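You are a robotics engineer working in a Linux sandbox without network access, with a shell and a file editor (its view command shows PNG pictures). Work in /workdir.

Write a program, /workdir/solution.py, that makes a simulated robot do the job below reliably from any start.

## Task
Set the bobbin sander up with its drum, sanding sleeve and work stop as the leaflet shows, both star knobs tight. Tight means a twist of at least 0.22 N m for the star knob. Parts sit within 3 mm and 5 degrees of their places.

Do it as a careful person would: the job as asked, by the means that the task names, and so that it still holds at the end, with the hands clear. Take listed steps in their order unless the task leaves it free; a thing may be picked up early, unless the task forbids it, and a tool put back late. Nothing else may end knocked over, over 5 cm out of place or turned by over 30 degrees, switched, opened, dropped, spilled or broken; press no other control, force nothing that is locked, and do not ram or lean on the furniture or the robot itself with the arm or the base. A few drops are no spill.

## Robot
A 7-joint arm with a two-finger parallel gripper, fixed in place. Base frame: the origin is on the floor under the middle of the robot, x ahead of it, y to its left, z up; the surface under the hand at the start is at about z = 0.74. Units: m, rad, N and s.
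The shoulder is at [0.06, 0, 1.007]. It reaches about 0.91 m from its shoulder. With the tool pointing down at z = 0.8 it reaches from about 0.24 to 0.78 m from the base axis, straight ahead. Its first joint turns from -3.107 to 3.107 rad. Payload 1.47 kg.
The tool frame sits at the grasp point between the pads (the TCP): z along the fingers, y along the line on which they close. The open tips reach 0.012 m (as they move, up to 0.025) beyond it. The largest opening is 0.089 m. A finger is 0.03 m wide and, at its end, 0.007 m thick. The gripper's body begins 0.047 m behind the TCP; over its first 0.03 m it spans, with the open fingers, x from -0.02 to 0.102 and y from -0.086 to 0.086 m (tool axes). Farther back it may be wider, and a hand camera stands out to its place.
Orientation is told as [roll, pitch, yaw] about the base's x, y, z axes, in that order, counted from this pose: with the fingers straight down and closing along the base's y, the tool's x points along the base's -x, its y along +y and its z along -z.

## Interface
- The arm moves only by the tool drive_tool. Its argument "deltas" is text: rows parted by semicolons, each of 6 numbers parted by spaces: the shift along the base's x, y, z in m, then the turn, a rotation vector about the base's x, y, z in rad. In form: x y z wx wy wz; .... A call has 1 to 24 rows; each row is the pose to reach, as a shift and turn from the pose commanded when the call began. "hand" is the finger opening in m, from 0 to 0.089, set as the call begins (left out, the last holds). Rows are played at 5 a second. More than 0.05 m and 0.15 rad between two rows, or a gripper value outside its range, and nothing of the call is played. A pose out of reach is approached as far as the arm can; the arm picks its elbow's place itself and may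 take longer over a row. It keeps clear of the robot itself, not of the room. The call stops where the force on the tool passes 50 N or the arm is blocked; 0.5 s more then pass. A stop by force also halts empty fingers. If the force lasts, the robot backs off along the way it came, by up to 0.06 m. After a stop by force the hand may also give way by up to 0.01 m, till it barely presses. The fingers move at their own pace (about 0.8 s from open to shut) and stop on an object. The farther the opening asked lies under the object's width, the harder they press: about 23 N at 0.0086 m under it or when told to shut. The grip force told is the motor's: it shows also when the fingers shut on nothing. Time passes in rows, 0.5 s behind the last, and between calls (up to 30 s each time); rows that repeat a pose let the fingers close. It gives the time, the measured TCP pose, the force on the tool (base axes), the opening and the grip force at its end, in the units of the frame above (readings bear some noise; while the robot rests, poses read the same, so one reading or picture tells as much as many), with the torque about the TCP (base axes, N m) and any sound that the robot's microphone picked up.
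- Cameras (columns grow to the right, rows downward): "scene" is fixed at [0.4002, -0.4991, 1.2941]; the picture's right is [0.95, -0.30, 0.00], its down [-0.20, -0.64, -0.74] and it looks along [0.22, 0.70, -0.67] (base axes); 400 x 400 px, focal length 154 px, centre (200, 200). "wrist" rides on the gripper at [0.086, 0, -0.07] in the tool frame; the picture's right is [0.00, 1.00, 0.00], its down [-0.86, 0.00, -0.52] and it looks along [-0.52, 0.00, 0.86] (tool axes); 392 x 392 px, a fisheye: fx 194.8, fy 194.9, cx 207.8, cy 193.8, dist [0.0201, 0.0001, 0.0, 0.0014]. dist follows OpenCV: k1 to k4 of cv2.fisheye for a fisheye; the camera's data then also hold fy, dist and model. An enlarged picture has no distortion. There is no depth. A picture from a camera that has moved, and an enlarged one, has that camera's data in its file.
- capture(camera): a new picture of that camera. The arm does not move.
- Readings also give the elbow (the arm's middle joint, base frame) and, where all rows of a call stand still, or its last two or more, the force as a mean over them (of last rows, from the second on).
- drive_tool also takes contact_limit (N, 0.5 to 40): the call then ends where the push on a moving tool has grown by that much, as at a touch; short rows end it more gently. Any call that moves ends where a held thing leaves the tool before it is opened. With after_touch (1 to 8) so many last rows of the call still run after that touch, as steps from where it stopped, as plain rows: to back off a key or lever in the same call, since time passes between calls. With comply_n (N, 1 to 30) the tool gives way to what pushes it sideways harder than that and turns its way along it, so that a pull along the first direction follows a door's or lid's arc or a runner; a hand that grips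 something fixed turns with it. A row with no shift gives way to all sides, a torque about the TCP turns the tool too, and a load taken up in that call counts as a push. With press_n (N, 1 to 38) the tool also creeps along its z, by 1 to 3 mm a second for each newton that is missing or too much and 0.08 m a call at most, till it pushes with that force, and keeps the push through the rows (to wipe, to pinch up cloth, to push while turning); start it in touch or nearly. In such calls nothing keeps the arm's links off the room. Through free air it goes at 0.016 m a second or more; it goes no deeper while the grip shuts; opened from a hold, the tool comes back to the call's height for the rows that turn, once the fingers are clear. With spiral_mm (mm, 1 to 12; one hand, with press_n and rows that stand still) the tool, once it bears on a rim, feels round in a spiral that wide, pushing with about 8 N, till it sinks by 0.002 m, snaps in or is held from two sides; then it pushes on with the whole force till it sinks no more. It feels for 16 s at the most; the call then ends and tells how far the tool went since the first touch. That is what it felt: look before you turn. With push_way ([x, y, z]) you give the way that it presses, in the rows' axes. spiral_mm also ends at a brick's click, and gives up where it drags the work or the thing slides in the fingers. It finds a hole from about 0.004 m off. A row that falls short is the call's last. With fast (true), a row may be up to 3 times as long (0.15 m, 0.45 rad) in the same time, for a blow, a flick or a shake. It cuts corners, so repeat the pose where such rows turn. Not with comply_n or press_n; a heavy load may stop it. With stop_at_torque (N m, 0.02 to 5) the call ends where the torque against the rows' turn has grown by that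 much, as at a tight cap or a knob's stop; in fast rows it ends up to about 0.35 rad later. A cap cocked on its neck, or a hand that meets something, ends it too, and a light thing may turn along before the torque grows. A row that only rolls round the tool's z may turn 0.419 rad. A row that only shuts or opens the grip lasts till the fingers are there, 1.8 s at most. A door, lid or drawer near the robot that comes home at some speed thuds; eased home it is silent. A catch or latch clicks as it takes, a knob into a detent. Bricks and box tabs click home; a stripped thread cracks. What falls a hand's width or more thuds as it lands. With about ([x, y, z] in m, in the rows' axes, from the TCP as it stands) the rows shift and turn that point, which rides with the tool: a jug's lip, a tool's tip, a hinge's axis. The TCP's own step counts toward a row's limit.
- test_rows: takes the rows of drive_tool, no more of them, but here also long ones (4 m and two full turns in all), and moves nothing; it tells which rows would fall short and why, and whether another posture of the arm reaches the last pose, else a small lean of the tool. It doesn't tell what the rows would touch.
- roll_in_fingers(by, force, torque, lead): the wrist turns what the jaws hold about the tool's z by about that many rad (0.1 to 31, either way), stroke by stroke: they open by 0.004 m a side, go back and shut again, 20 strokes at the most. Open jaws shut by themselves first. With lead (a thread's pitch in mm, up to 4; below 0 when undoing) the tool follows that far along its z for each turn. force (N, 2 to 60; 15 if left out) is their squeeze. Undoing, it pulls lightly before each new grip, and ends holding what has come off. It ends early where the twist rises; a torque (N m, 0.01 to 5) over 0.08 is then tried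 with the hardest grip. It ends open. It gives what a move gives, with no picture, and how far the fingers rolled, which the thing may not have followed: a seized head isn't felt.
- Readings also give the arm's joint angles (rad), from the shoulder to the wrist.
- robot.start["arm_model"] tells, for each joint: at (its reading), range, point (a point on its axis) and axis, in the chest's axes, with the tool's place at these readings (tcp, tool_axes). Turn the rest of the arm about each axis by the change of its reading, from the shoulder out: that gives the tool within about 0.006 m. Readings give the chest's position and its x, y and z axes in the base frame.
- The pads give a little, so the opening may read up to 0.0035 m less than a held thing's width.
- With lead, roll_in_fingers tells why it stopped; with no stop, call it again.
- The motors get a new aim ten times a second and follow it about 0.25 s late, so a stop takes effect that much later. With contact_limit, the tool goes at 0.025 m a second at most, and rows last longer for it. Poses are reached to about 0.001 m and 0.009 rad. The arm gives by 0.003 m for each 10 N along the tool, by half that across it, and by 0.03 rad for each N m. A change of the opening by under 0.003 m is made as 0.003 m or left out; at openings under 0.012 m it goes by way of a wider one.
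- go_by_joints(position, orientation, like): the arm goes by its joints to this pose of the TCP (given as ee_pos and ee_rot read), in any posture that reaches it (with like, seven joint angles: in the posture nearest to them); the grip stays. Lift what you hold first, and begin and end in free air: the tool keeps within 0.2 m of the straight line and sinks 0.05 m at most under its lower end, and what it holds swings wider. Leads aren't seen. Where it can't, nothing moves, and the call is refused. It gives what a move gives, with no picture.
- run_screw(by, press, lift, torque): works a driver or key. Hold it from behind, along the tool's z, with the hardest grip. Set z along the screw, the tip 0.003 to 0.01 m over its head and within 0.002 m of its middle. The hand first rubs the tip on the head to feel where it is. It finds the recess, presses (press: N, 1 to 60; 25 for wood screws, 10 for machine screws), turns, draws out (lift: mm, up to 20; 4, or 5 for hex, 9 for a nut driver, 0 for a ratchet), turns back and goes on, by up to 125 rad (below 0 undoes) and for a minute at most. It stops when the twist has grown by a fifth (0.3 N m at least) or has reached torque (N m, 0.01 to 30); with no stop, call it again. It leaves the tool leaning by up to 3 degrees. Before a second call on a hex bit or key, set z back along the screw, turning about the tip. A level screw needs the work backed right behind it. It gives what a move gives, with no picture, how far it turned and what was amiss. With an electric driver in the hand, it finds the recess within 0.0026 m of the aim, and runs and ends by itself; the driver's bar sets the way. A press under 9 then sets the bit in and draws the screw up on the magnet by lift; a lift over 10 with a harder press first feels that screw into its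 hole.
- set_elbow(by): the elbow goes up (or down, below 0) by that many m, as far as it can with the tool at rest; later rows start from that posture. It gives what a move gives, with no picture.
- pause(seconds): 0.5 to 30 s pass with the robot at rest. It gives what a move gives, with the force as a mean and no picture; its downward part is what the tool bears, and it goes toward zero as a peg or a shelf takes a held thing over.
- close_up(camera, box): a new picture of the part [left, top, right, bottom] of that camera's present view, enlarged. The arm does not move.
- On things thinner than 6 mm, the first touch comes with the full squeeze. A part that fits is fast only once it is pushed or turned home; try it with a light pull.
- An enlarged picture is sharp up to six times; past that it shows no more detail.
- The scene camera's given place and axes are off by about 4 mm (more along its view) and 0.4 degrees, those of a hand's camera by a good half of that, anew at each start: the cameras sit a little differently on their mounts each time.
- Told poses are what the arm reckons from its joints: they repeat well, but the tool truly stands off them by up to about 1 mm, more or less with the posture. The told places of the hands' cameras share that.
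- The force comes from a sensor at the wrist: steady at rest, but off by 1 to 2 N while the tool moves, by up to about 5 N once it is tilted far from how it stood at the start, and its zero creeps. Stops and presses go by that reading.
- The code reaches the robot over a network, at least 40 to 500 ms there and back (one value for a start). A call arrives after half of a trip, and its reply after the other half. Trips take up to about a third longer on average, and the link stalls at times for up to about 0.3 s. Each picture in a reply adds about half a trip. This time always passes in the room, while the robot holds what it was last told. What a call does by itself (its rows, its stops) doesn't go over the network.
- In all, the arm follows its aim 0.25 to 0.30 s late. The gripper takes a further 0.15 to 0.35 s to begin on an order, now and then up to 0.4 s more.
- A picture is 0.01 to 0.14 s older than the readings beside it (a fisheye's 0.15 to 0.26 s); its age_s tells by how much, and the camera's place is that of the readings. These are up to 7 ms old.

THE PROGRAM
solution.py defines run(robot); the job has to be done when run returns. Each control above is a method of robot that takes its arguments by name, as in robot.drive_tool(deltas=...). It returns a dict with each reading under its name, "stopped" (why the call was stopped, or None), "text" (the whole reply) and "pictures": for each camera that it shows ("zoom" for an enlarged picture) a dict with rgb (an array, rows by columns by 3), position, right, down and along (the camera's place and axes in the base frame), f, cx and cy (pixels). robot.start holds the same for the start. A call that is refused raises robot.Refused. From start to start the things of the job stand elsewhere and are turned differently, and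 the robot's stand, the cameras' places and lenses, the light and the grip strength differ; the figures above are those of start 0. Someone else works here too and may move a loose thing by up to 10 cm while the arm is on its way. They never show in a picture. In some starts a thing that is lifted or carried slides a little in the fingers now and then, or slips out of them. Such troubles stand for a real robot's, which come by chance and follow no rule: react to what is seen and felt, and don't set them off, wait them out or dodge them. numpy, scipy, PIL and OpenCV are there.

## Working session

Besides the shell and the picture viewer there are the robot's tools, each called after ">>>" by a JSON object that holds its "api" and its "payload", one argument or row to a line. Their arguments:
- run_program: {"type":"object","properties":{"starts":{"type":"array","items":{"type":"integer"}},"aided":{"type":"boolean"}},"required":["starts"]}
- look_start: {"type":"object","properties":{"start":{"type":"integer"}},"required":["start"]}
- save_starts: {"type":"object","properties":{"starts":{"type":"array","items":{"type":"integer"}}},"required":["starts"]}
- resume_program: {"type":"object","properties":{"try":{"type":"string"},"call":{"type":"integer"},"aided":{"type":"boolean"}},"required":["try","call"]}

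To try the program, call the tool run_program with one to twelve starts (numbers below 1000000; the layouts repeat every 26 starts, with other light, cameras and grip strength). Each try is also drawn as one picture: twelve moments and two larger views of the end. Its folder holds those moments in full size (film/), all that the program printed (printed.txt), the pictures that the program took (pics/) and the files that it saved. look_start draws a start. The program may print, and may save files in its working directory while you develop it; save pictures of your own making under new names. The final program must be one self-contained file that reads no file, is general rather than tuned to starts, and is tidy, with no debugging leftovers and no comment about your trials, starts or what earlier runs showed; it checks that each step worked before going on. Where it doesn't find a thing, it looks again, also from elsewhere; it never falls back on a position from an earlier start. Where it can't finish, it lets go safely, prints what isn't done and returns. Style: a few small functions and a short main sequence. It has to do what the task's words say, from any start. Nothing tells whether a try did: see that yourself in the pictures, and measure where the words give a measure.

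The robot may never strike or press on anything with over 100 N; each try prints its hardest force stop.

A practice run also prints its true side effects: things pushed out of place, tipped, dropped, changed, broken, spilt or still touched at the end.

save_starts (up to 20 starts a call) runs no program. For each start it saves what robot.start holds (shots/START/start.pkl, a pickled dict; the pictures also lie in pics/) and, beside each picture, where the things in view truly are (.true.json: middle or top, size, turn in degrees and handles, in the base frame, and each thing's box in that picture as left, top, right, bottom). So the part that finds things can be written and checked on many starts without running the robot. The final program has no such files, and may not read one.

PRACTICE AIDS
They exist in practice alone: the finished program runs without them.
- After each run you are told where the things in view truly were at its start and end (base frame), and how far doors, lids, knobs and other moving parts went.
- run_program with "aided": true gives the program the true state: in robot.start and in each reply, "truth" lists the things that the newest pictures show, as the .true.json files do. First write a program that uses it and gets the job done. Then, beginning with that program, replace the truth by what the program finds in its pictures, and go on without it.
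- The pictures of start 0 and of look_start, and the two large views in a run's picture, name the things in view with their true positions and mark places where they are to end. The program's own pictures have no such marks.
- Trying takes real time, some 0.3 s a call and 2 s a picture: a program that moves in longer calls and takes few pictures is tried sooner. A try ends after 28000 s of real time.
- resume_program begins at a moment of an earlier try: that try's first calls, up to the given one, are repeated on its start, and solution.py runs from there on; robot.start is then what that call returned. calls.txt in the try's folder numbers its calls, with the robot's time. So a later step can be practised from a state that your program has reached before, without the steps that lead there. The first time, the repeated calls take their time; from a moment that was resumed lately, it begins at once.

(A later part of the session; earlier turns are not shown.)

```bash
cd /workdir; ls dev runs | head -80; cat dev/a_core.py
```

```text
dev:
a_core.py
b_sander.py
base0.py
c_parts.py
dbg.py
ex1.py
ex2.py
ex3.py
ex4.py
meas1.py
tl.py
tools.py

runs:
002_start1
003_start11
004_start11
005_start11
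006_start0
006_start1
006_start10
006_start11
006_start2
006_start3
006_start4
006_start5
006_start6
006_start7
006_start8
006_start9
007_start0
"""Sets up the bobbin sander in the leaflet's order, guided by the wrist camera and the force sensor."""
import time

import cv2
import numpy as np
from scipy.optimize import least_squares
from scipy.spatial.transform import Rotation

TABLE_Z = 0.74
SHOULDER = np.array([0.06, 0.0, 1.007])
DOWN = np.diag([-1.0, 1.0, -1.0])
UP = np.array([0.0, 0.0, 1.0])
OPEN = 0.089


class Trouble(Exception):
    """A step did not work out."""


# ---------------------------------------------------------------- geometry

def frame(position=(0, 0, 0), turn=(0, 0, 0)):
    """A pose as a 4 x 4 matrix, from a position and a rotation vector or matrix."""
    pose = np.eye(4)
    pose[:3, :3] = turn if np.ndim(turn) == 2 else Rotation.from_rotvec(turn).as_matrix()
    pose[:3, 3] = position
    return pose


def apply(pose, points):
    return np.asarray(points, float) @ pose[:3, :3].T + pose[:3, 3]


def inverse(pose):
    return np.linalg.inv(pose)


def shifted(pose, shift):
    return frame(shift) @ pose


def raised(pose, height):
    return shifted(pose, height * UP)


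def turn_between(start, goal):
    return Rotation.from_matrix(goal[:3, :3] @ start[:3, :3].T).as_rotvec()


def wrap(angle):
    return (angle + np.pi) % (2 * np.pi) - np.pi


def heading(pose):
    """The direction of a pose's x axis, told by its y axis so that it also holds for a leaning hand."""
    return np.arctan2(-pose[0, 1], pose[1, 1])


def bearing(point):
    return np.arctan2(point[1] - SHOULDER[1], point[0] - SHOULDER[0])


def polar(radius, angle, z=0.0):
    return np.array([radius * np.cos(angle), radius * np.sin(angle), z])


def hand_pose(position, facing, lean=0.0):
    """The tool pointing down with its camera on the side `facing`; the fingers lean to that side."""
    return frame(position, Rotation.from_euler("yz", [lean, facing + np.pi]).as_matrix() @ DOWN)


def facing_of(pose):
    return wrap(heading(pose) + np.pi)


def circle(radius, z=0.0, count=48):
    angles = np.linspace(0, 2 * np.pi, count, endpoint=False)
    return np.c_[radius * np.cos(angles), radius * np.sin(angles), np.full(count, z)]


def grid(*axes):
    return np.stack(np.meshgrid(*axes, indexing="ij"), -1).reshape(-1, len(axes))


# ---------------------------------------------------------------- the hand's shape, in tool axes

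def tip_reach(width):
    """How far the pads reach beyond the TCP; they swing forward on their links as they close."""
    return np.sqrt(0.055 ** 2 - (width / 2 - 0.009) ** 2) - 0.03


def hand_boxes(width):
    """The fingers and the gripper's body as boxes, each given by two corners."""
    tip, half = tip_reach(width), width / 2
    finger = np.array([[[-0.016, half, tip - 0.041], [0.016, half + 0.007, tip]],
                       [[-0.009, half + 0.006, tip - 0.05], [0.009, half + 0.014, tip - 0.007]],
                       [[-0.014, half - 0.001, tip - 0.056], [0.014, half + 0.018, tip - 0.038]],
                       [[-0.014, 0.6 * half + 0.002, -0.06], [0.014, half + 0.018, tip - 0.056]],
                       [[-0.007, half, -0.085], [0.007, 0.06 + 0.3 * width, tip - 0.055]]])
    body = [[[-0.025, -0.053, -0.08], [0.025, 0.053, -0.047]], [[-0.036, -0.053, -0.15], [0.036, 0.053, -0.08]]]
    return np.concatenate([finger, np.sort(finger * (1, -1, 1), axis=1), body])


# ---------------------------------------------------------------- pictures

def lookup(image, pixels):
    """The values of an image at pixel positions of any shape; 0 outside it."""
    count = pixels.size // 2
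    flat = np.zeros((-(-count // 4096) * 4096, 2), np.float32)
    flat[:count] = pixels.reshape(-1, 2) - 0.5
    values = cv2.remap(image, flat.reshape(-1, 4096, 2), None, cv2.INTER_LINEAR)
    return values.reshape(len(flat), -1)[:count].reshape(pixels.shape[:-1] + image.shape[2:])


class View:
    """A picture with its camera and the hand's place in it; `mount` corrects the camera's told place."""

    def __init__(self, picture, mount, hand, width):
        self.rgb = picture["rgb"].astype(np.float32)
        axes = np.array([picture["right"], picture["down"], picture["along"]]).T
        self.told = frame(picture["position"], Rotation.from_matrix(axes).as_matrix())
        self.pose = self.told @ mount
        self.focal = np.array([picture["f"], picture.get("fy", picture["f"])])
        self.centre = np.array([picture["cx"], picture["cy"]])
        self.dist = picture["dist"] if picture.get("model") == "fisheye" else None
        self.hand, self.width = hand, width

    @property
    def eye(self):
        return self.pose[:3, 3]

    def project(self, points):
        local = (np.asarray(points, float) - self.eye) @ self.pose[:3, :3]
        if self.dist is None:
            return local[..., :2] / np.maximum(local[..., 2:], 1e-4) * self.focal + self.centre
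        across = np.hypot(local[..., 0], local[..., 1]) + 1e-12
        angle = np.arctan2(across, local[..., 2])
        bent = angle * np.polyval([*self.dist[::-1], 1], angle ** 2)
        return local[..., :2] * (bent / across)[..., None] * self.focal + self.centre

    def sample(self, image, points):
        return lookup(image, self.project(points))

    def shows(self, points):
        """Which points lie in the picture and clear of the hand's outline."""
        pixels = self.project(points)
        clear = np.all((pixels > 3) & (pixels < len(self.rgb) - 3), axis=-1)
        if self.dist is not None:
            clear &= np.linalg.norm(pixels - self.centre, axis=-1) < 1.05 * self.focal[0]
        eye = apply(inverse(self.hand), self.eye)
        rays = apply(inverse(self.hand), points) - eye + 1e-12
        for low, high in hand_boxes(self.width):
            near, far = (low - 0.001 - eye) / rays, (high + 0.001 - eye) / rays
            clear &= np.maximum(np.minimum(near, far).max(-1), 0) > np.maximum(near, far).min(-1)
        return clear


# ---------------------------------------------------------------- the arm

class Arm:
    """The robot's controls in terms of poses, with the newest readings."""

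    def __init__(self, robot):
        self.robot = robot
        self.reading = robot.start
        self.mount = np.eye(4)

    @property
    def pose(self):
        turn = Rotation.from_euler("xyz", self.reading["ee_rot"]).as_matrix()
        return frame(self.reading["ee_pos"], turn @ DOWN)

    @property
    def position(self):
        return np.array(self.reading["ee_pos"])

    @property
    def width(self):
        return self.reading["grip_width"]

    @property
    def force(self):
        return np.array(self.reading["wrist_force"])

    def call(self, control, **arguments):
        self.reading = getattr(self.robot, control)(**arguments)
        return self.reading["stopped"]

    def drive(self, rows, **options):
        text = "; ".join(" ".join(f"{value:.5f}" for value in row) for row in rows)
        return self.call("drive_tool", deltas=text, **options)

    def move(self, goal, step=0.035, **options):
        """Goes straight to a pose; tells why it stopped short, or None."""
        for _ in range(12):
            way = np.r_[goal[:3, 3] - self.position, turn_between(self.pose, goal)]
            count = int(max(np.linalg.norm(way[:3]) / step, np.linalg.norm(way[3:]) / 0.14)) + 1
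            stopped = self.drive([way * (row + 1) / count for row in range(min(count, 24))], **options)
            if stopped or count <= 24:
                break
        return stopped

    def rest(self):
        self.call("pause", seconds=0.5)

    def look(self):
        time.sleep(0.4)
        picture = self.robot.capture(camera="wrist")["pictures"]["wrist"]
        self.wide = View(picture, self.mount, self.pose, self.width)
        return self.wide

    def zoom(self, points):
        """An enlarged picture of what the last look showed around these points."""
        pixels = self.wide.project(points)
        box = np.clip(np.r_[pixels.min(0) - 4, pixels.max(0) + 4], 0, len(self.wide.rgb))
        picture = self.robot.close_up(camera="wrist", box=[int(round(edge)) for edge in box])
        return View(picture["pictures"]["zoom"], self.mount, self.pose, self.width)
```

```bash
cd /workdir; cat dev/b_sander.py; cat dev/c_parts.py
```

```text
# ---------------------------------------------------------------- colours

def table_colour(view):
    """The usual colour of the table top in this view: the most common one within the arm's reach."""
    spots = np.array([SHOULDER * (1, 1, 0) + polar(radius, angle, TABLE_Z)
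                      for radius, angle in grid(np.arange(0.3, 0.75, 0.015), np.arange(-0.7, 1.4, 0.03))])
    colours = view.sample(view.rgb, spots)
    colours = colours[colours.min(1) > 70]
    tint = np.log(colours[:, ::2] / colours[:, 1:2])
    votes = [np.sum(np.abs(tint - one).max(1) < 0.025) for one in tint[::8]]
    return np.median(colours[np.abs(tint - tint[::8][np.argmax(votes)]).max(1) < 0.035], axis=0)


def ramp(value, off, on):
    return np.clip((value - off) / (on - off), 0, 1)


def colour_map(view, table, colour):
    """How much each pixel looks like this colour, from 0 to 1, judged against the table's colour."""
    logs = np.log(cv2.GaussianBlur(view.rgb, (0, 0), 0.6) / table + 0.03).astype(np.float32)
    light, red, blue = np.exp(logs[..., 1]), logs[..., 0] - logs[..., 1], logs[..., 2] - logs[..., 1]
    if colour == "green":
        return ramp(red, -0.18, -0.3)
    if colour == "plate":
        return ramp(blue - red, 0.1, 0.18) * ramp(light, 0.25, 0.35) * ramp(red, -0.3, -0.2)
    if colour == "red":
        return ramp(red, 0.4, 0.6) * ramp(blue, -0.14, -0.06)
    if colour == "brown":
        return ramp(red - blue, 0.16, 0.3) * ramp(light, 0.6, 0.48) * ramp(red, 0.7, 0.55)
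    if colour == "wood":
        return ramp(red - blue, 0.14, 0.26) * ramp(light, 0.36, 0.5) * ramp(red, 0.42, 0.32)
    if colour == "black":
        return ramp(light - 1.2 * np.clip(blue, 0, 0.2), 0.42, 0.3) * ramp(np.abs(red + 0.03), 0.24, 0.16)
    if colour == "steel":
        return ramp(blue - red, -0.02, 0.04) * ramp(light, 0.25, 0.35) * ramp(red, -0.25, -0.15)
    if colour == "paper":
        return ramp(blue - red, 0.04, 0.1) * ramp(light, 0.7, 0.9)


# ---------------------------------------------------------------- the sander
# Its frame lies on the spindle's axis in the top of the plate, x to the back and y toward the stud.

PLATE_HEIGHT = 0.025
PLATE_HALF = np.array([0.11, 0.145])
SCREWS = grid([-0.098, 0.098], [-0.133, 0.133], [0.0])
LABEL = grid(np.linspace(-0.085, -0.06, 4), np.linspace(-0.115, -0.055, 6), [0.0])


def spot_sander(view, table):
    """The rough pose of the sander from its green well, grey plate and label; None if not in view."""
    green, plate = colour_map(view, table, "green"), colour_map(view, table, "plate")
    spots = grid(np.arange(-0.1, 0.9, 0.004), np.arange(-0.6, 0.8, 0.004), [TABLE_Z + PLATE_HEIGHT])
    well = np.r_[circle(0.02, count=8), circle(0.04, count=16)]
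    score = (view.sample(green, spots[:, None] + well).mean(1)
             * view.sample(plate, spots[:, None] + circle(0.055, count=16)).mean(1))
    if score.max() < 0.3:
        return None
    centre = spots[score > 0.9 * score.max()].mean(0)
    rim = np.r_[grid([-1, 1], np.linspace(-1, 1, 15), [0]), grid(np.linspace(-1, 1, 11), [-1, 1], [0])]

    def match(pose):
        inner, outer = (view.sample(plate, apply(pose, rim * np.r_[PLATE_HALF + gap, 0])).mean()
                        for gap in (-0.005, 0.008))
        return inner - outer - 0.3 * view.sample(plate, apply(pose, LABEL)).mean()

    return max((frame(centre, yaw * UP) for yaw in np.arange(-np.pi, np.pi, 0.015)), key=match)


def find_screws(view, sander, reach=0.006):
    """The corner screws that the view shows near their expected places, as (screw, ray in camera axes)."""
    cell = 0.0004
    steps = np.arange(-17, 18) * cell
    disc = ramp(np.hypot(*np.meshgrid(steps, steps)), 0.0036, 0.0048).astype(np.float32)
    half = 17 + int(reach / cell)
    steps = np.arange(-half, half + 1) * cell
    found = []
    for screw in SCREWS:
        patch = view.sample(view.rgb, apply(sander, screw + grid(steps, steps, [0.0]))).mean(1)
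        score = cv2.matchTemplate(patch.reshape(len(steps), -1), disc, cv2.TM_CCOEFF_NORMED)
        i, j = np.unravel_index(score.argmax(), score.shape)
        if score[i, j] > 0.72 and 0 < min(i, j) and max(i, j) < len(score) - 1:
            peak = np.array([i + summit(*score[i - 1:i + 2, j]), j + summit(*score[i, j - 1:j + 2])])
            spot = apply(sander, screw + np.r_[(peak - len(score) // 2) * cell, 0])
            found.append((screw, apply(inverse(view.pose), spot)))
    return found


def summit(before, peak, after):
    """Where a parabola through three equally spaced values peaks, counted from the middle one."""
    return 0.5 * (before - after) / np.minimum(before - 2 * peak + after, -1e-9)


def screw_misses(camera, sander, screws):
    """By how many millimetres the camera's rays pass the screws."""
    misses = []
    for screw, ray in screws:
        local = apply(inverse(camera) @ sander, screw)
        misses.extend(1000 * np.cross(local, ray / np.linalg.norm(ray)))
    return misses


def nudged(pose, change):
    """A pose shifted and turned about its own origin by six numbers in the room's axes."""
    return frame(pose[:3, 3] + change[:3], Rotation.from_rotvec(change[3:]).as_matrix() @ pose[:3, :3])


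def calibrate(views, sander):
    """Fits the camera's mount and the sander's pose to the screws in several views."""
    mount, rough = np.eye(4), sander
    for reach in (0.012, 0.004):
        for view in views:
            view.pose = view.told @ mount
        sightings = [(view, find_screws(view, sander, reach)) for view in views]
        if sum(len(screws) >= 2 for _, screws in sightings) < 3:
            raise Trouble("the sander's screws are not seen")

        def unpack(x):
            return frame(x[:3], x[3:6]), nudged(rough, np.r_[x[6:9], 0, 0, x[9]])

        def misses(x):
            seen = [screw_misses(view.told @ unpack(x)[0], unpack(x)[1], screws) for view, screws in sightings]
            return np.r_[np.concatenate(seen) / 0.2, x[:3] / 0.003, x[3:6] / 0.008, x[8] / 0.001]

        fit = least_squares(misses, np.zeros(10), x_scale=0.001, loss="soft_l1")
        mount, sander = unpack(fit.x)
    calibrate.fit = fit
    return mount, sander


# ---------------------------------------------------------------- the parts
# A part's frame lies at its middle, with z up as it is fitted.

class Part:
    """A part's look: convex `pieces` give its outline, and `rims` are the edges within its two end faces."""

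    def __init__(self, name, colour, pieces, rims, period=None):
        self.name, self.colour, self.pieces, self.rims = name, colour, pieces, rims
        self.period = period
        self.points = np.concatenate(pieces)
        self.half = np.abs(self.points).max(0)


def turned(radius, half, chamfer):
    """The edges of a chamfered cylinder."""
    return np.concatenate([circle(radius - inset, side * (half - chamfer + inset), 72)
                           for inset in (0, chamfer) for side in (-1, 1)])


def both_faces(radius, half, shift=(0, 0, 0)):
    return [circle(radius, side * half) + shift for side in (-1, 1)]


def star(scale, z):
    """The six-lobed outline of a knob's head."""
    points = circle(1.0, 0.0, 72)
    radius = 0.0188 + 0.0016 * np.cos(6 * np.arctan2(points[:, 1], points[:, 0]))
    return points * (scale * radius)[:, None] + z * UP


def oblong(half_x, half_y, z):
    corners = np.array([[-1, -1], [1, -1], [1, 1], [-1, 1]]) * (half_x, half_y)
    return np.c_[corners, np.full(4, z)]


HOLE_SPACING = 0.076
WASHER = Part("washer", "steel", [turned(0.027, 0.003, 0.0006)], both_faces(0.0076, 0.003))
RING = Part("throat ring", "red", [turned(0.046, 0.004, 0.0006)], both_faces(0.029, 0.004))
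DRUM = Part("rubber drum", "black", [turned(0.024, 0.045, 0.0015)], both_faces(0.007, 0.0438))
SLEEVE = Part("sanding sleeve", "brown", [turned(0.027, 0.0448, 0.0)], both_faces(0.025, 0.0448))
KNOB = Part("star knob", "black",
            [np.r_[star(0.91, 0.0135), star(1, 0.011), star(1, 0.002), star(0.88, -0.001)],
             np.r_[circle(0.0105, -0.0135), circle(0.0105, -0.001)]], [], np.pi / 3)
STOP = Part("work stop", "wood", [np.r_[oblong(0.07, 0.019, -0.011), oblong(0.07, 0.019, 0.011)]],
            both_faces(0.0045, 0.011, (HOLE_SPACING / 2, 0, 0)) + both_faces(0.0045, 0.011, (-HOLE_SPACING / 2, 0, 0)),
            np.pi)


# ---------------------------------------------------------------- fitting a part to a picture

def along_polygon(view, pose, corners, spacing):
    """Points about `spacing` pixels apart on a closed polygon, and its outward normals in the picture."""
    closed = np.r_[corners, corners[:1]]
    run = np.r_[0, np.cumsum(np.linalg.norm(np.diff(view.project(apply(pose, closed)), axis=0), axis=1))]
    marks = np.linspace(0, run[-1], int(np.clip(run[-1] / spacing, 8, 160)), endpoint=False)
    points, ahead = (np.stack([np.interp(at, run, axis) for axis in closed.T], 1) for at in (marks, marks + 0.2))
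    way = view.project(apply(pose, ahead)) - view.project(apply(pose, points))
    return points, np.c_[way[:, 1], -way[:, 0]] / (np.linalg.norm(way, axis=1, keepdims=True) + 1e-12)


def contour(view, part, pose):
    """The edges that a part in this pose would show: points in its frame, and normals in the picture."""
    spacing = 2 if view.dist is not None else 4
    flat = [view.project(apply(pose, piece)).astype(np.float32) for piece in part.pieces]
    orders = [cv2.convexHull(pixels, returnPoints=False)[:, 0] for pixels in flat]
    curves = []
    for index, piece in enumerate(part.pieces):
        points, normals = along_polygon(view, pose, piece[orders[index]], spacing)
        keep = np.ones(len(points), bool)
        for other in set(range(len(flat))) - {index}:
            keep &= [cv2.pointPolygonTest(flat[other][orders[other]], tuple(pixel), True) < -1
                     for pixel in view.project(apply(pose, points))]
        curves.append((points[keep], normals[keep]))
    eye = apply(inverse(pose), view.eye)
    curves += [along_polygon(view, pose, rim, spacing) for rim in part.rims if eye[2] / rim[0, 2] > 1.5]
    points, normals = (np.concatenate(column) for column in zip(*curves))
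    keep = view.shows(apply(pose, points))
    return points[keep], normals[keep]


def edge_strength(image, pixels, normals, stride):
    """The colour change across each point, relative to the brightness there."""
    outer, inner = (lookup(image, pixels + side * stride * normals) for side in (1, -1))
    return np.linalg.norm(outer - inner, axis=-1) / (np.linalg.norm(outer + inner, axis=-1) / 2 + 60)


def nearest_edges(image, pixels, normals, reach):
    """How far along each normal the clearest nearby edge lies, in pixels, and how clear it is from 0 to 1."""
    offsets = np.arange(-reach - 0.5, reach + 0.6, 0.5)
    line = pixels[:, None] + normals[:, None] * offsets[:, None]
    slope = np.linalg.norm(lookup(image, line + normals[:, None]) - lookup(image, line - normals[:, None]), axis=-1)
    peaks = (slope[:, 1:-1] >= slope[:, :-2]) & (slope[:, 1:-1] > slope[:, 2:])
    merit = np.sqrt(slope[:, 1:-1]) * peaks * np.exp(-0.5 * (offsets[1:-1] / reach) ** 2)
    best, row = merit.argmax(1) + 1, np.arange(len(pixels))
    offset = offsets[best] + 0.5 * np.clip(summit(*(slope[row, best + k] for k in (-1, 0, 1))), -1, 1)
    clear = ramp(edge_strength(image, pixels + normals * offset[:, None], normals, 1.5), 0.03, 0.12)
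    return offset, clear * peaks.any(1)


def best_match(view, part, poses):
    """Of several nearby poses, the one whose contour lies best on the picture's edges."""
    points, normals = contour(view, part, poses[len(poses) // 2])
    if len(points) < 10:
        return poses[len(poses) // 2]
    stride = 1.2 if view.dist is not None else 2.5
    image = cv2.GaussianBlur(view.rgb, (0, 0), 0.6 * stride)
    pixels = view.project(np.einsum("kij,nj->kni", poses[:, :3, :3], points) + poses[:, None, :3, 3])
    return poses[np.tanh(edge_strength(image, pixels, normals, stride) / 0.2).mean(1).argmax()]


def refine(view, part, pose, doubt, anchor=None):
    """Fits a pose to the picture's edges. `doubt` tells how far it may be from `anchor`: three shifts and three
    turns in the room's axes. Gives the pose and the share of its contour that lies on edges."""
    anchor = pose if anchor is None else anchor
    image = cv2.GaussianBlur(view.rgb, (0, 0), 0.8)
    for reach in (3, 2, 2, 1.5) if view.dist is not None else (8, 6, 4, 3, 2):
        points, normals = contour(view, part, pose)
        if len(points) < 10:
            return pose, 0.0
        pixels = view.project(apply(pose, points))
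        offset, clear = nearest_edges(image, pixels, normals, reach)
        slopes = np.stack([np.sum((view.project(apply(nudged(pose, 1e-5 * axis), points)) - pixels) * normals, 1)
                           for axis in np.eye(6)], 1) / 1e-5
        strayed = np.r_[pose[:3, 3] - anchor[:3, 3], turn_between(anchor, pose)]
        change = np.zeros(6)
        for _ in range(4):
            weight = 0.3 * clear / (1 + ((offset - slopes @ change) / (0.3 * reach)) ** 2)
            change = np.linalg.solve(slopes.T @ (slopes * weight[:, None]) + np.diag(np.power(doubt, -2.0)),
                                     slopes.T @ (weight * offset) - strayed / np.square(doubt))
        pose = nudged(pose, change)
    return pose, float(np.mean(clear * (np.abs(offset - slopes @ change) < 0.6 * reach)))
```

```bash
cd /workdir; cat dev/dbg.py dev/tl.py dev/ex4.py; cat /tmp/mont.py
```

```text
import pickle as _pickle
np.set_printoptions(precision=4,suppress=True,linewidth=200)
_log=open('log.txt','w')
def L(*a):
    print(*a,file=_log,flush=True)
TRUTH={}
def note(r):
    seen={}
    for t in r.get('truth',[]): seen.setdefault(t['name'],[]).append(t)
    TRUTH.update(seen)
class Spy:
    def __init__(s,robot): s.r=robot; s.start=robot.start; s.Refused=robot.Refused; s.n=0; note(robot.start); s.last=robot.start
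    def __getattr__(s,name):
        def f(**k):
            s.n+=1
            r=getattr(s.r,name)(**k); note(r)
            if 'ee_pos' in r:
                s.last=r
                kk={a:b for a,b in k.items() if a!='deltas'}
                if 'deltas' in k: kk['n']=k['deltas'].count(';')+1
                extra=[l for l in r['text'].split('\n') if not l.startswith(('t:','ee_','wrist_f','ft_t','grip_','joint','elbow','chest'))]
                L(f"  #{s.n} {name} {kk} t={r['t']} p={r['ee_pos']} r={r['ee_rot']} F={r['wrist_force']} T={r['ft_torque']} w={r['grip_width']} g={r['grip_force']}",*extra)
            elif r.get('pictures'):
                l=s.last
                _pickle.dump(dict(reading={a:b for a,b in l.items() if a!='pictures'},truth=r.get('truth')),open('pic%03d.pkl'%s.n,'wb'))
                L(f"  #{s.n} {name}")
            return r
        return f
import pickle,glob,json,os,re
from PIL import Image, ImageDraw
_src=''.join(open('/workdir/dev/'+f).read() for f in sorted(os.listdir('/workdir/dev')) if re.match(r'[a-y]_.*\.py$',f))
exec(compile(_src,'src','exec'))
np.set_printoptions(precision=2,suppress=True,linewidth=200)
CAMT=None
def loadpic(f):
    p=json.load(open(f[:-4]+'.json')); p['rgb']=np.array(Image.open(f).convert('RGB')); return p
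def runviews(d):
    """views of a run in order, with readings and truth"""
    fs=[f for f in sorted(glob.glob(d+'/pics/*.png'),key=lambda f:int(os.path.basename(f).split('_')[0])) if not os.path.basename(f).startswith('000')]
    ps=sorted(glob.glob(d+'/pic*.pkl'),key=lambda f:int(re.findall(r'(\d+)\.pkl',f)[0])); data=pickle.load(open(d+'/data.pkl','rb')); out={}
    assert len(fs)==len(ps),(len(fs),len(ps))
    for f,p in zip(fs,ps):
        q=pickle.load(open(p,'rb')); r=q['reading']
        H=frame(r['ee_pos'],Rotation.from_euler('xyz',r['ee_rot']).as_matrix()@DOWN)
        v=View(loadpic(f),data['mount'],H,r['grip_width']); v.truth=q['truth']; v.file=f; v.call=int(re.findall(r'(\d+)\.pkl',p)[0])
        out[int(os.path.basename(f).split('_')[0])]=v
    return out,data
NAMES={'drum washer':WASHER,'throat ring':RING,'rubber drum':DRUM,'sanding sleeve':SLEEVE,'star knob':KNOB,'work stop':STOP}
def tpose(t): return frame(t['centre'],np.radians(t['yaw']+(90 if t['name']=='work stop' else 0))*UP)
def draw(v,items,k=2,text=''):
    im=Image.fromarray(v.rgb.astype(np.uint8)).resize((len(v.rgb)*k,)*2,Image.BICUBIC); D=ImageDraw.Draw(im)
    for part,pose,*c in items:
        p,n=contour(v,part,pose)
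        for u in v.project(apply(pose,p))*k: D.rectangle([u[0]-.5,u[1]-.5,u[0]+.5,u[1]+.5],fill=c[0] if c else (0,255,0))
    D.text((2,2),text,fill=(255,255,0)); return im
def sheet(ims,cols,f='/tmp/a.png',size=None):
    if size: ims=[i.resize((size,size),Image.LANCZOS) for i in ims]
    w=ims[0].size[0]; M=Image.new('RGB',(w*cols,w*((len(ims)+cols-1)//cols)))
    for i,im in enumerate(ims): M.paste(im,(i%cols*w,i//cols*w))
    M.save(f)
def tilt(T): return np.degrees(T[:2,2])
def tip(w): return 0.012+0.055*np.sqrt(1-((w/2-0.009)/0.055)**2)-0.042
def travel(a,goal,z):
    p=a.pose
    a.move(raised(p,max(0,z-p[2,3])))
    g=raised(goal,max(0,z-goal[2,3]))
    f0=wrap(facing_of(a.pose)-bearing(a.position)); f1=wrap(facing_of(g)-bearing(g[:3,3]))
    if abs(f0-f1)>2.5:
        m=(a.position+g[:3,3])/2; a.move(hand_pose(m,bearing(m)+(f0+f1)/2))
    a.move(g); 
    if g[2,3]>goal[2,3]: a.move(goal)
def at(T,g,P): return shifted(T,np.asarray(P)-apply(T,g))
def shot(a,sc,P,rad,tag):
    L(tag); a.look(); a.zoom(np.asarray(P)+grid([-rad,rad],[-rad,rad],[-rad/2,rad/2]))
def sshot(a,sc,P,rad):
    uv=sc.project(np.asarray(P)+grid([-rad,rad],[-rad,rad],[-rad/2,rad/2])); a.robot.close_up(camera='scene',box=[int(v) for v in np.r_[uv.min(0),uv.max(0)]])
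def hand(a,w,n=5): a.drive([np.zeros(6)]*n,hand=w)
def fine(a,T):
    for _ in range(3):
        a.move(T); a.rest()
        if np.linalg.norm(T[:3,3]-a.position)<0.0003: break
def run(robot):
    robot=Spy(robot); a=Arm(robot); sc=View(robot.start['pictures']['scene'])
    T0={k:list(v) for k,v in TRUTH.items()}
    az=0.35; P=SHOULDER*(1,1,0)+polar(0.42,az,1.10); T=hand_pose(P,az,0.3)
    a.call('go_by_joints',position=P.tolist(),orientation=Rotation.from_matrix(T[:3,:3]@DOWN).as_euler('xyz').tolist(),like=[az,-0.3,0,1.5,0,1.6,0])
    v=a.look(); table=table_colour(v); S=spot_sander(v,table)
    for k,v in TRUTH.items():
        if len(v)>=len(T0.get(k,[])): T0[k]=v
    views=[]; az=bearing(S[:3,3])
    for f in (0,1.0,2.0,0,-1.0,-2.0):
        a.move(hand_pose(S[:3,3]+[0,0,0.19],az+f))
        if f==0 and views: continue
        views.append(a.look())
    a.mount,S=calibrate(views,S); L('S',S[:3,3],heading(S)); O=S[:3,3]
    _pickle.dump(dict(S=S,mount=a.mount,table=table),open('data.pkl','wb'))
    def take(T,w,wopen,P,rad,up=0.06):
        travel(a,raised(T,up),0.97); hand(a,wopen); shot(a,sc,P,rad,'pre')
        a.move(T,contact_limit=5); fine(a,T); shot(a,sc,P,rad,'at'); hand(a,max(w-0.009,0),8); shot(a,sc,P,rad,'held'); sshot(a,sc,P,0.05)
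        a.move(raised(T,0.03),step=0.015)
    def washer(W,zend):
        g=np.array([-0.0085,0,0.0157])
        take(at(hand_pose([0,0,0],bearing(W),0.7),g,W),0.054,0.07,W,0.03)
        H=hand_pose([0,0,0],az,0.7)
        T=at(H,g,O+[0,0,0.115]); travel(a,T,0.93); fine(a,T); shot(a,sc,O+[0,0,0.115],0.03,'hover')
        a.move(at(H,g,O+[0,0,zend]),contact_limit=3); a.rest(); sshot(a,sc,O+[0,0,0.05],0.07)
        hand(a,0.06); a.move(raised(a.pose,0.13-zend)); shot(a,sc,O+[0,0,zend],0.05,'done'); L(TRUTH['drum washer'])
    washer(np.array(T0['drum washer'][0]['centre']),0.002)
    # ring
    C=np.array(T0['throat ring'][0]['centre']); g=np.array([-0.0105,0.0375,0.0235]); depth=0.0278-(0.0105*np.sin(.7)+0.0235*np.cos(.7))
    zg=0.004-0.006+depth
    take(at(hand_pose([0,0,0],bearing(C),0.7),g,C+[0,0,zg]),0.017,0.035,C,0.05)
    H=hand_pose([0,0,0],az,0.7)
    T=at(H,g,O+[0,0,0.12]); travel(a,T,0.93); fine(a,T); shot(a,sc,O+[0,0,0.12],0.05,'hover')
    T=at(H,g,O+[0,0,0.015]); a.move(T,contact_limit=3); fine(a,T); shot(a,sc,O+[0,0,0.015],0.05,'low'); L(TRUTH['throat ring'])
    a.move(raised(T,-0.016),step=0.001,contact_limit=2); a.rest(); shot(a,sc,O+[0,0,0.005],0.05,'touch'); sshot(a,sc,O,0.06); L(TRUTH['throat ring'])
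    hand(a,0.026); a.move(raised(a.pose,0.13)); shot(a,sc,O,0.05,'done'); L(TRUTH['throat ring'])
    for name,w in (('rubber drum',0.048),('sanding sleeve',0.054)):
        C=np.array(T0[name][0]['centre']); g=np.array([0,0,0.04])
        take(at(hand_pose([0,0,0],bearing(C)),g,C),w,0.08,C,0.05)
        H=hand_pose([0,0,0],az)
        T=at(H,g,O+[0,0,0.155]); a.move(raised(a.pose,0.05)); travel(a,T,0.96); fine(a,T); shot(a,sc,O+[0,0,0.155],0.05,'hover'); L(TRUTH[name])
        a.move(at(H,g,O+[0,0,0.03]),contact_limit=5); a.rest(); sshot(a,sc,O+[0,0,0.05],0.07)
        hand(a,0.07); a.move(raised(a.pose,0.08)); shot(a,sc,O+[0,0,0.05],0.05,'done'); L(TRUTH[name])
    washer(np.array(T0['drum washer'][1]['centre']),0.09)
    K=T0['star knob'][0]; C=np.array(K['centre']); g=np.array([0,0,0.0185]); y=np.radians(K['yaw']); f=bearing(C)+(y-bearing(C)+np.pi/6)%(np.pi/3)-np.pi/6
    take(at(hand_pose([0,0,0],f),g,C),0.035,0.06,C,0.025)
    H=hand_pose([0,0,0],az)
    T=at(H,g,O+[0,0,0.125]); travel(a,T,0.93); fine(a,T); shot(a,sc,O+[0,0,0.125],0.025,'hover'); L(TRUTH['star knob'])
    a.move(raised(T,-0.03),step=0.002,contact_limit=3); a.rest(); sshot(a,sc,O+[0,0,0.1],0.04); a.look(); L(TRUTH['star knob'])
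    for i in range(5):
        a.call('roll_in_fingers',by=20,torque=0.35,lead=1.25); a.look(); L(TRUTH['star knob'])
    sshot(a,sc,O+[0,0,0.1],0.04)
import sys, numpy as np
from PIL import Image, ImageDraw
out=sys.argv[1]; cols=int(sys.argv[2]); sz=int(sys.argv[3]); fs=sys.argv[4:]
rows=(len(fs)+cols-1)//cols
M=Image.new('RGB',(cols*sz,rows*sz))
for i,f in enumerate(fs):
    im=Image.open(f).convert('RGB'); k=sz/max(im.size); im=im.resize((int(im.size[0]*k),int(im.size[1]*k)),Image.LANCZOS)
    d=ImageDraw.Draw(im); t='/'.join(f.split('/')[-3:]).replace('/pics','').replace('.png','')[-40:]
    d.rectangle([0,0,6*len(t)+2,11],fill=(0,0,0)); d.text((1,0),t,fill=(255,255,0))
    M.paste(im,(i%cols*sz,i//cols*sz))
M.save(out)
```

```bash
cd /workdir; ls runs/006_start0 runs/006_start0/pics runs/007_start0 | head -150; cat runs/007_start0/log.txt | cut -c1-330 | tail -40; ls shots/0 shots/0/pics; cat shots/0/pics/*scene*.true.json | head -c 3500
```

```text
runs/006_start0:
calls.txt
data.pkl
film
film.png
pics
printed.txt
solution.py

runs/006_start0/pics:
000_scene.json
000_scene.png
000_wrist.json
000_wrist.png
002_wrist.json
002_wrist.png
005_wrist.json
005_wrist.png
007_wrist.json
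007_wrist.png
010_wrist.json
010_wrist.png
014_wrist.json
014_wrist.png
016_wrist.json
016_wrist.png
020_wrist.json
020_wrist.png
024_wrist.json
024_wrist.png

runs/007_start0:
calls.txt
data.pkl
film
film.png
log.txt
pic002.pkl
pic004.pkl
pic006.pkl
pic008.pkl
pic011.pkl
pic013.pkl
pic018.pkl
pic019.pkl
pic023.pkl
pic024.pkl
pic026.pkl
pic027.pkl
pic028.pkl
pic039.pkl
pic040.pkl
pic043.pkl
pic046.pkl
pic047.pkl
pic052.pkl
pic053.pkl
pic061.pkl
pic062.pkl
pic064.pkl
pic065.pkl
pic066.pkl
pic077.pkl
pic078.pkl
pic084.pkl
pic085.pkl
pic088.pkl
pic089.pkl
pic090.pkl
pic093.pkl
pic094.pkl
pic099.pkl
pic100.pkl
pic108.pkl
pic109.pkl
pic111.pkl
pic112.pkl
pic113.pkl
pic125.pkl
pic126.pkl
pic129.pkl
pic132.pkl
pic133.pkl
pic138.pkl
pic139.pkl
pic147.pkl
pic148.pkl
pic150.pkl
pic151.pkl
pic152.pkl
pic164.pkl
pic165.pkl
pic168.pkl
pic171.pkl
pic172.pkl
pic177.pkl
pic178.pkl
pic186.pkl
pic187.pkl
pic189.pkl
pic190.pkl
pic191.pkl
pic202.pkl
pic203.pkl
pic206.pkl
pic209.pkl
pic210.pkl
pic215.pkl
pic216.pkl
pic224.pkl
pic225.pkl
pic227.pkl
pic228.pkl
pic229.pkl
pic240.pkl
pic241.pkl
pic244.pkl
pic245.pkl
pic247.pkl
pic249.pkl
pic251.pkl
pic253.pkl
pic255.pkl
pic256.pkl
pics
printed.txt
solution.py
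  #226 drive_tool {'hand': 0.026000000000000002, 'n': 8} t=259.1 p=[0.3838, -0.3208, 0.7714] r=[0.005, -0.007, 2.428] F=[-0.1, -0.6, 0.1] T=[0.1, -0.03, -0.01] w=0.0347 g=19.7 mean force: [-0.23, -0.51, 0.21]
held
  #227 capture
  #228 close_up
  #229 close_up
  #230 drive_tool {'n': 3} t=260.9 p=[0.3844, -0.3208, 0.8017] r=[0.002, 0.0, 2.428] F=[-0.3, -0.2, 0.0] T=[0.03, -0.04, -0.01] w=0.0347 g=19.4
  #231 drive_tool {'n': 4} t=262.3 p=[0.3834, -0.3207, 0.93] r=[-0.002, 0.005, 2.421] F=[0.2, -0.2, 0.0] T=[0.03, 0.02, -0.02] w=0.0347 g=19.4
  #232 drive_tool {'n': 14} t=265.8 p=[0.555, 0.11, 0.9298] r=[-0.004, -0.004, -2.92] F=[-0.1, 0.0, -0.2] T=[0.02, 0.0, -0.01] w=0.0347 g=19.7
  #233 drive_tool {'n': 1} t=266.6 p=[0.556, 0.1093, 0.9088] r=[0.004, 0.0, -2.922] F=[-0.4, -0.1, 0.3] T=[0.01, -0.06, -0.01] w=0.0347 g=19.2
  #234 drive_tool {'n': 1} t=267.4 p=[0.5546, 0.1104, 0.9081] r=[-0.005, 0.002, -2.92] F=[-0.2, -0.3, -0.2] T=[0.05, -0.04, -0.02] w=0.0347 g=19.4
  #235 pause {'seconds': 0.5} t=268.5 p=[0.5548, 0.1102, 0.9082] r=[-0.005, 0.002, -2.922] F=[-0.3, -0.4, 0.2] T=[0.06, -0.05, -0.01] w=0.0347 g=19.4 mean force: [-0.26, -0.53, 0.06]
  #236 drive_tool {'n': 1} t=269.2 p=[0.5549, 0.1099, 0.9081] r=[0.003, -0.004, -2.922] F=[0.0, -0.1, 0.2] T=[0.02, 0.0, -0.02] w=0.0347 g=19.4
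  #237 pause {'seconds': 0.5} t=270.3 p=[0.5547, 0.1097, 0.9081] r=[0.003, -0.004, -2.922] F=[0.0, -0.2, -0.2] T=[0.04, -0.01, -0.02] w=0.0347 g=19.5 mean force: [0.06, -0.36, -0.06]
  #238 drive_tool {'n': 1} t=271.1 p=[0.5547, 0.1098, 0.9081] r=[0.003, -0.004, -2.922] F=[0.1, -0.4, 0.0] T=[0.06, 0.02, -0.02] w=0.0347 g=19.9
  #239 pause {'seconds': 0.5} t=272.2 p=[0.5547, 0.1098, 0.9081] r=[0.003, -0.004, -2.922] F=[0.0, -0.2, -0.1] T=[0.03, -0.01, -0.02] w=0.0347 g=19.3 mean force: [0.07, -0.35, -0.05]
hover
  #240 capture
  #241 close_up
[{'name': 'star knob', 'centre': [0.555, 0.11, 0.89], 'size': [0.041, 0.035, 0.027], 'yaw': -47.0, 'tilt': 0, 'foot_top_z': [0.877, 0.904]}, {'name': 'star knob', 'centre': [0.514, -0.067, 0.753], 'size': [0.041, 0.035, 0.027], 'yaw': 74.0, 'tilt': 0, 'foot_top_z': [0.74, 0.767]}]
  #242 drive_tool {'contact_limit': 3, 'n': 15} t=274.8 p=[0.5548, 0.11, 0.8985] r=[-0.005, 0.002, -2.922] F=[0.2, -0.3, -0.1] T=[0.04, 0.03, -0.02] w=0.0347 g=19.5 stopped in row 7: the force on the tool changed by as much as was asked; the commanded pose now lies on the row's line, as far along as the tool got
  #243 pause {'seconds': 0.5} t=275.8 p=[0.5549, 0.11, 0.8985] r=[-0.005, 0.002, -2.922] F=[0.3, -0.2, -0.4] T=[0.03, 0.06, -0.02] w=0.0347 g=19.6 mean force: [-0.06, -0.16, -0.29]
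  #244 close_up
  #245 capture
[{'name': 'star knob', 'centre': [0.556, 0.11, 0.881], 'size': [0.041, 0.035, 0.027], 'yaw': -47.0, 'tilt': 1, 'foot_top_z': [0.867, 0.894]}, {'name': 'star knob', 'centre': [0.514, -0.067, 0.753], 'size': [0.041, 0.035, 0.027], 'yaw': 74.0, 'tilt': 0, 'foot_top_z': [0.74, 0.767]}]
  #246 roll_in_fingers {'by': 20, 'torque': 0.35, 'lead': 1.25} t=341.4 p=[0.5541, 0.1103, 0.8961] r=[-0.009, 0.009, 0.557] F=[0.4, -0.1, 0.2] T=[0.02, 0.06, -0.01] w=0.0524 g=0.0 mean force: [0.12, -0.53, 0.25] fingers rolled: 18.5 strokes: 7
  #247 capture
[{'name': 'star knob', 'centre': [0.555, 0.11, 0.87], 'size': [0.041, 0.035, 0.027], 'yaw': -28.0, 'tilt': 0, 'foot_top_z': [0.857, 0.884]}, {'name': 'star knob', 'centre': [0.514, -0.067, 0.753], 'size': [0.041, 0.035, 0.027], 'yaw': 74.0, 'tilt': 0, 'foot_top_z': [0.74, 0.767]}]
  #248 roll_in_fingers {'by': 20, 'torque': 0.35, 'lead': 1.25} t=407.2 p=[0.5551, 0.1104, 0.8944] r=[-0.003, 0.009, 0.55] F=[-0.4, -0.3, -0.1] T=[0.05, -0.06, -0.01] w=0.0536 g=0.1 mean force: [-0.21, -0.26, 0.3] fingers rolled: 15.708 strokes: 6
  #249 capture
[{'name': 'star knob', 'centre': [0.555, 0.11, 0.867], 'size': [0.041, 0.035, 0.027], 'yaw': 151.0, 'tilt': 0, 'foot_top_z': [0.854, 0.881]}, {'name': 'star knob', 'centre': [0.514, -0.067, 0.753], 'size': [0.041, 0.035, 0.027], 'yaw': 74.0, 'tilt': 0, 'foot_top_z': [0.74, 0.767]}]
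  #250 roll_in_fingers {'by': 20, 'torque': 0.35, 'lead': 1.25} t=465.9 p=[0.5551, 0.1104, 0.8934] r=[0.002, -0.022, -2.997] F=[-0.1, 0.0, 0.6] T=[0.01, -0.01, 0.01] w=0.0536 g=0.1 mean force: [-0.34, -0.03, 0.44] fingers rolled: 9.46 strokes: 6 stopped: the twist at the wrist rose to the torque asked for
  #251 capture
[{'name': 'star knob', 'centre': [0.555, 0.11, 0.865], 'size': [0.041, 0.035, 0.027], 'yaw': -53.0, 'tilt': 0, 'foot_top_z': [0.852, 0.879]}, {'name': 'star knob', 'centre': [0.514, -0.067, 0.753], 'size': [0.041, 0.035, 0.027], 'yaw': 74.0, 'tilt': 0, 'foot_top_z': [0.74, 0.767]}]
  #252 roll_in_fingers {'by': 20, 'torque': 0.35, 'lead': 1.25} t=478.5 p=[0.5555, 0.1104, 0.8934] r=[0.0, -0.021, -3.039] F=[-0.6, -0.6, 0.4] T=[0.09, -0.1, 0.0] w=0.0536 g=0.0 mean force: [-0.51, -0.38, 0.53] fingers rolled: 0.0 strokes: 2 stopped: the twist at the wrist rose to the torque asked for
  #253 capture
[{'name': 'star knob', 'centre': [0.555, 0.11, 0.865], 'size': [0.041, 0.035, 0.027], 'yaw': -55.0, 'tilt': 0, 'foot_top_z': [0.852, 0.879]}, {'name': 'star knob', 'centre': [0.514, -0.067, 0.753], 'size': [0.041, 0.035, 0.027], 'yaw': 74.0, 'tilt': 0, 'foot_top_z': [0.74, 0.767]}]
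  #254 roll_in_fingers {'by': 20, 'torque': 0.35, 'lead': 1.25} t=491.2 p=[0.556, 0.1103, 0.8933] r=[0.0, -0.021, -3.084] F=[-0.6, -0.5, 0.4] T=[0.08, -0.1, 0.0] w=0.0536 g=0.0 mean force: [-0.5, -0.07, 0.5] fingers rolled: 0.017 strokes: 2 stopped: the twist at the wrist rose to the torque asked for
  #255 capture
[{'name': 'star knob', 'centre': [0.555, 0.11, 0.865], 'size': [0.041, 0.035, 0.027], 'yaw': -58.0, 'tilt': 0, 'foot_top_z': [0.852, 0.879]}, {'name': 'star knob', 'centre': [0.514, -0.067, 0.753], 'size': [0.041, 0.035, 0.027], 'yaw': 74.0, 'tilt': 0, 'foot_top_z': [0.74, 0.767]}]
  #256 close_up
shots/0:
pics
start.pkl

shots/0/pics:
000_scene.json
000_scene.png
000_scene.true.json
000_wrist.json
000_wrist.png
000_wrist.true.json
{"time_s": 0.0, "things": [{"name": "drum washer", "centre": [0.473, 0.403, 0.765], "size": [0.054, 0.054, 0.006], "yaw": -76.0, "tilt": 0, "foot_top_z": [0.762, 0.768], "box": [166, 165, 174, 170]}, {"name": "throat ring", "centre": [0.578, 0.384, 0.766], "size": [0.092, 0.092, 0.008], "yaw": -76.0, "tilt": 0, "foot_top_z": [0.762, 0.77], "box": [179, 162, 193, 170]}, {"name": "rubber drum", "centre": [0.727, -0.179, 0.785], "size": [0.048, 0.048, 0.09], "yaw": 9.0, "tilt": 0, "foot_top_z": [0.74, 0.83], "box": [244, 212, 260, 234]}, {"name": "sanding sleeve", "centre": [0.584, -0.315, 0.785], "size": [0.054, 0.054, 0.09], "yaw": -165.0, "tilt": 0, "foot_top_z": [0.74, 0.829], "box": [226, 249, 246, 276]}, {"name": "drum washer", "centre": [0.495, 0.317, 0.765], "size": [0.054, 0.054, 0.006], "yaw": -76.0, "tilt": 0, "foot_top_z": [0.762, 0.768], "box": [171, 171, 180, 176]}, {"name": "work stop", "centre": [0.4, -0.166, 0.751], "size": [0.038, 0.14, 0.022], "yaw": -55.0, "tilt": 0, "foot_top_z": [0.74, 0.762], "box": [158, 230, 190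, 263]}, {"name": "star knob", "centre": [0.384, -0.321, 0.753], "size": [0.041, 0.035, 0.027], "yaw": -101.0, "tilt": 0, "foot_top_z": [0.74, 0.767], "box": [173, 279, 185, 294]}, {"name": "star knob", "centre": [0.514, -0.067, 0.753], "size": [0.041, 0.035, 0.027], "yaw": 74.0, "tilt": 0, "foot_top_z": [0.74, 0.767], "box": [191, 215, 200, 223]}]}
```

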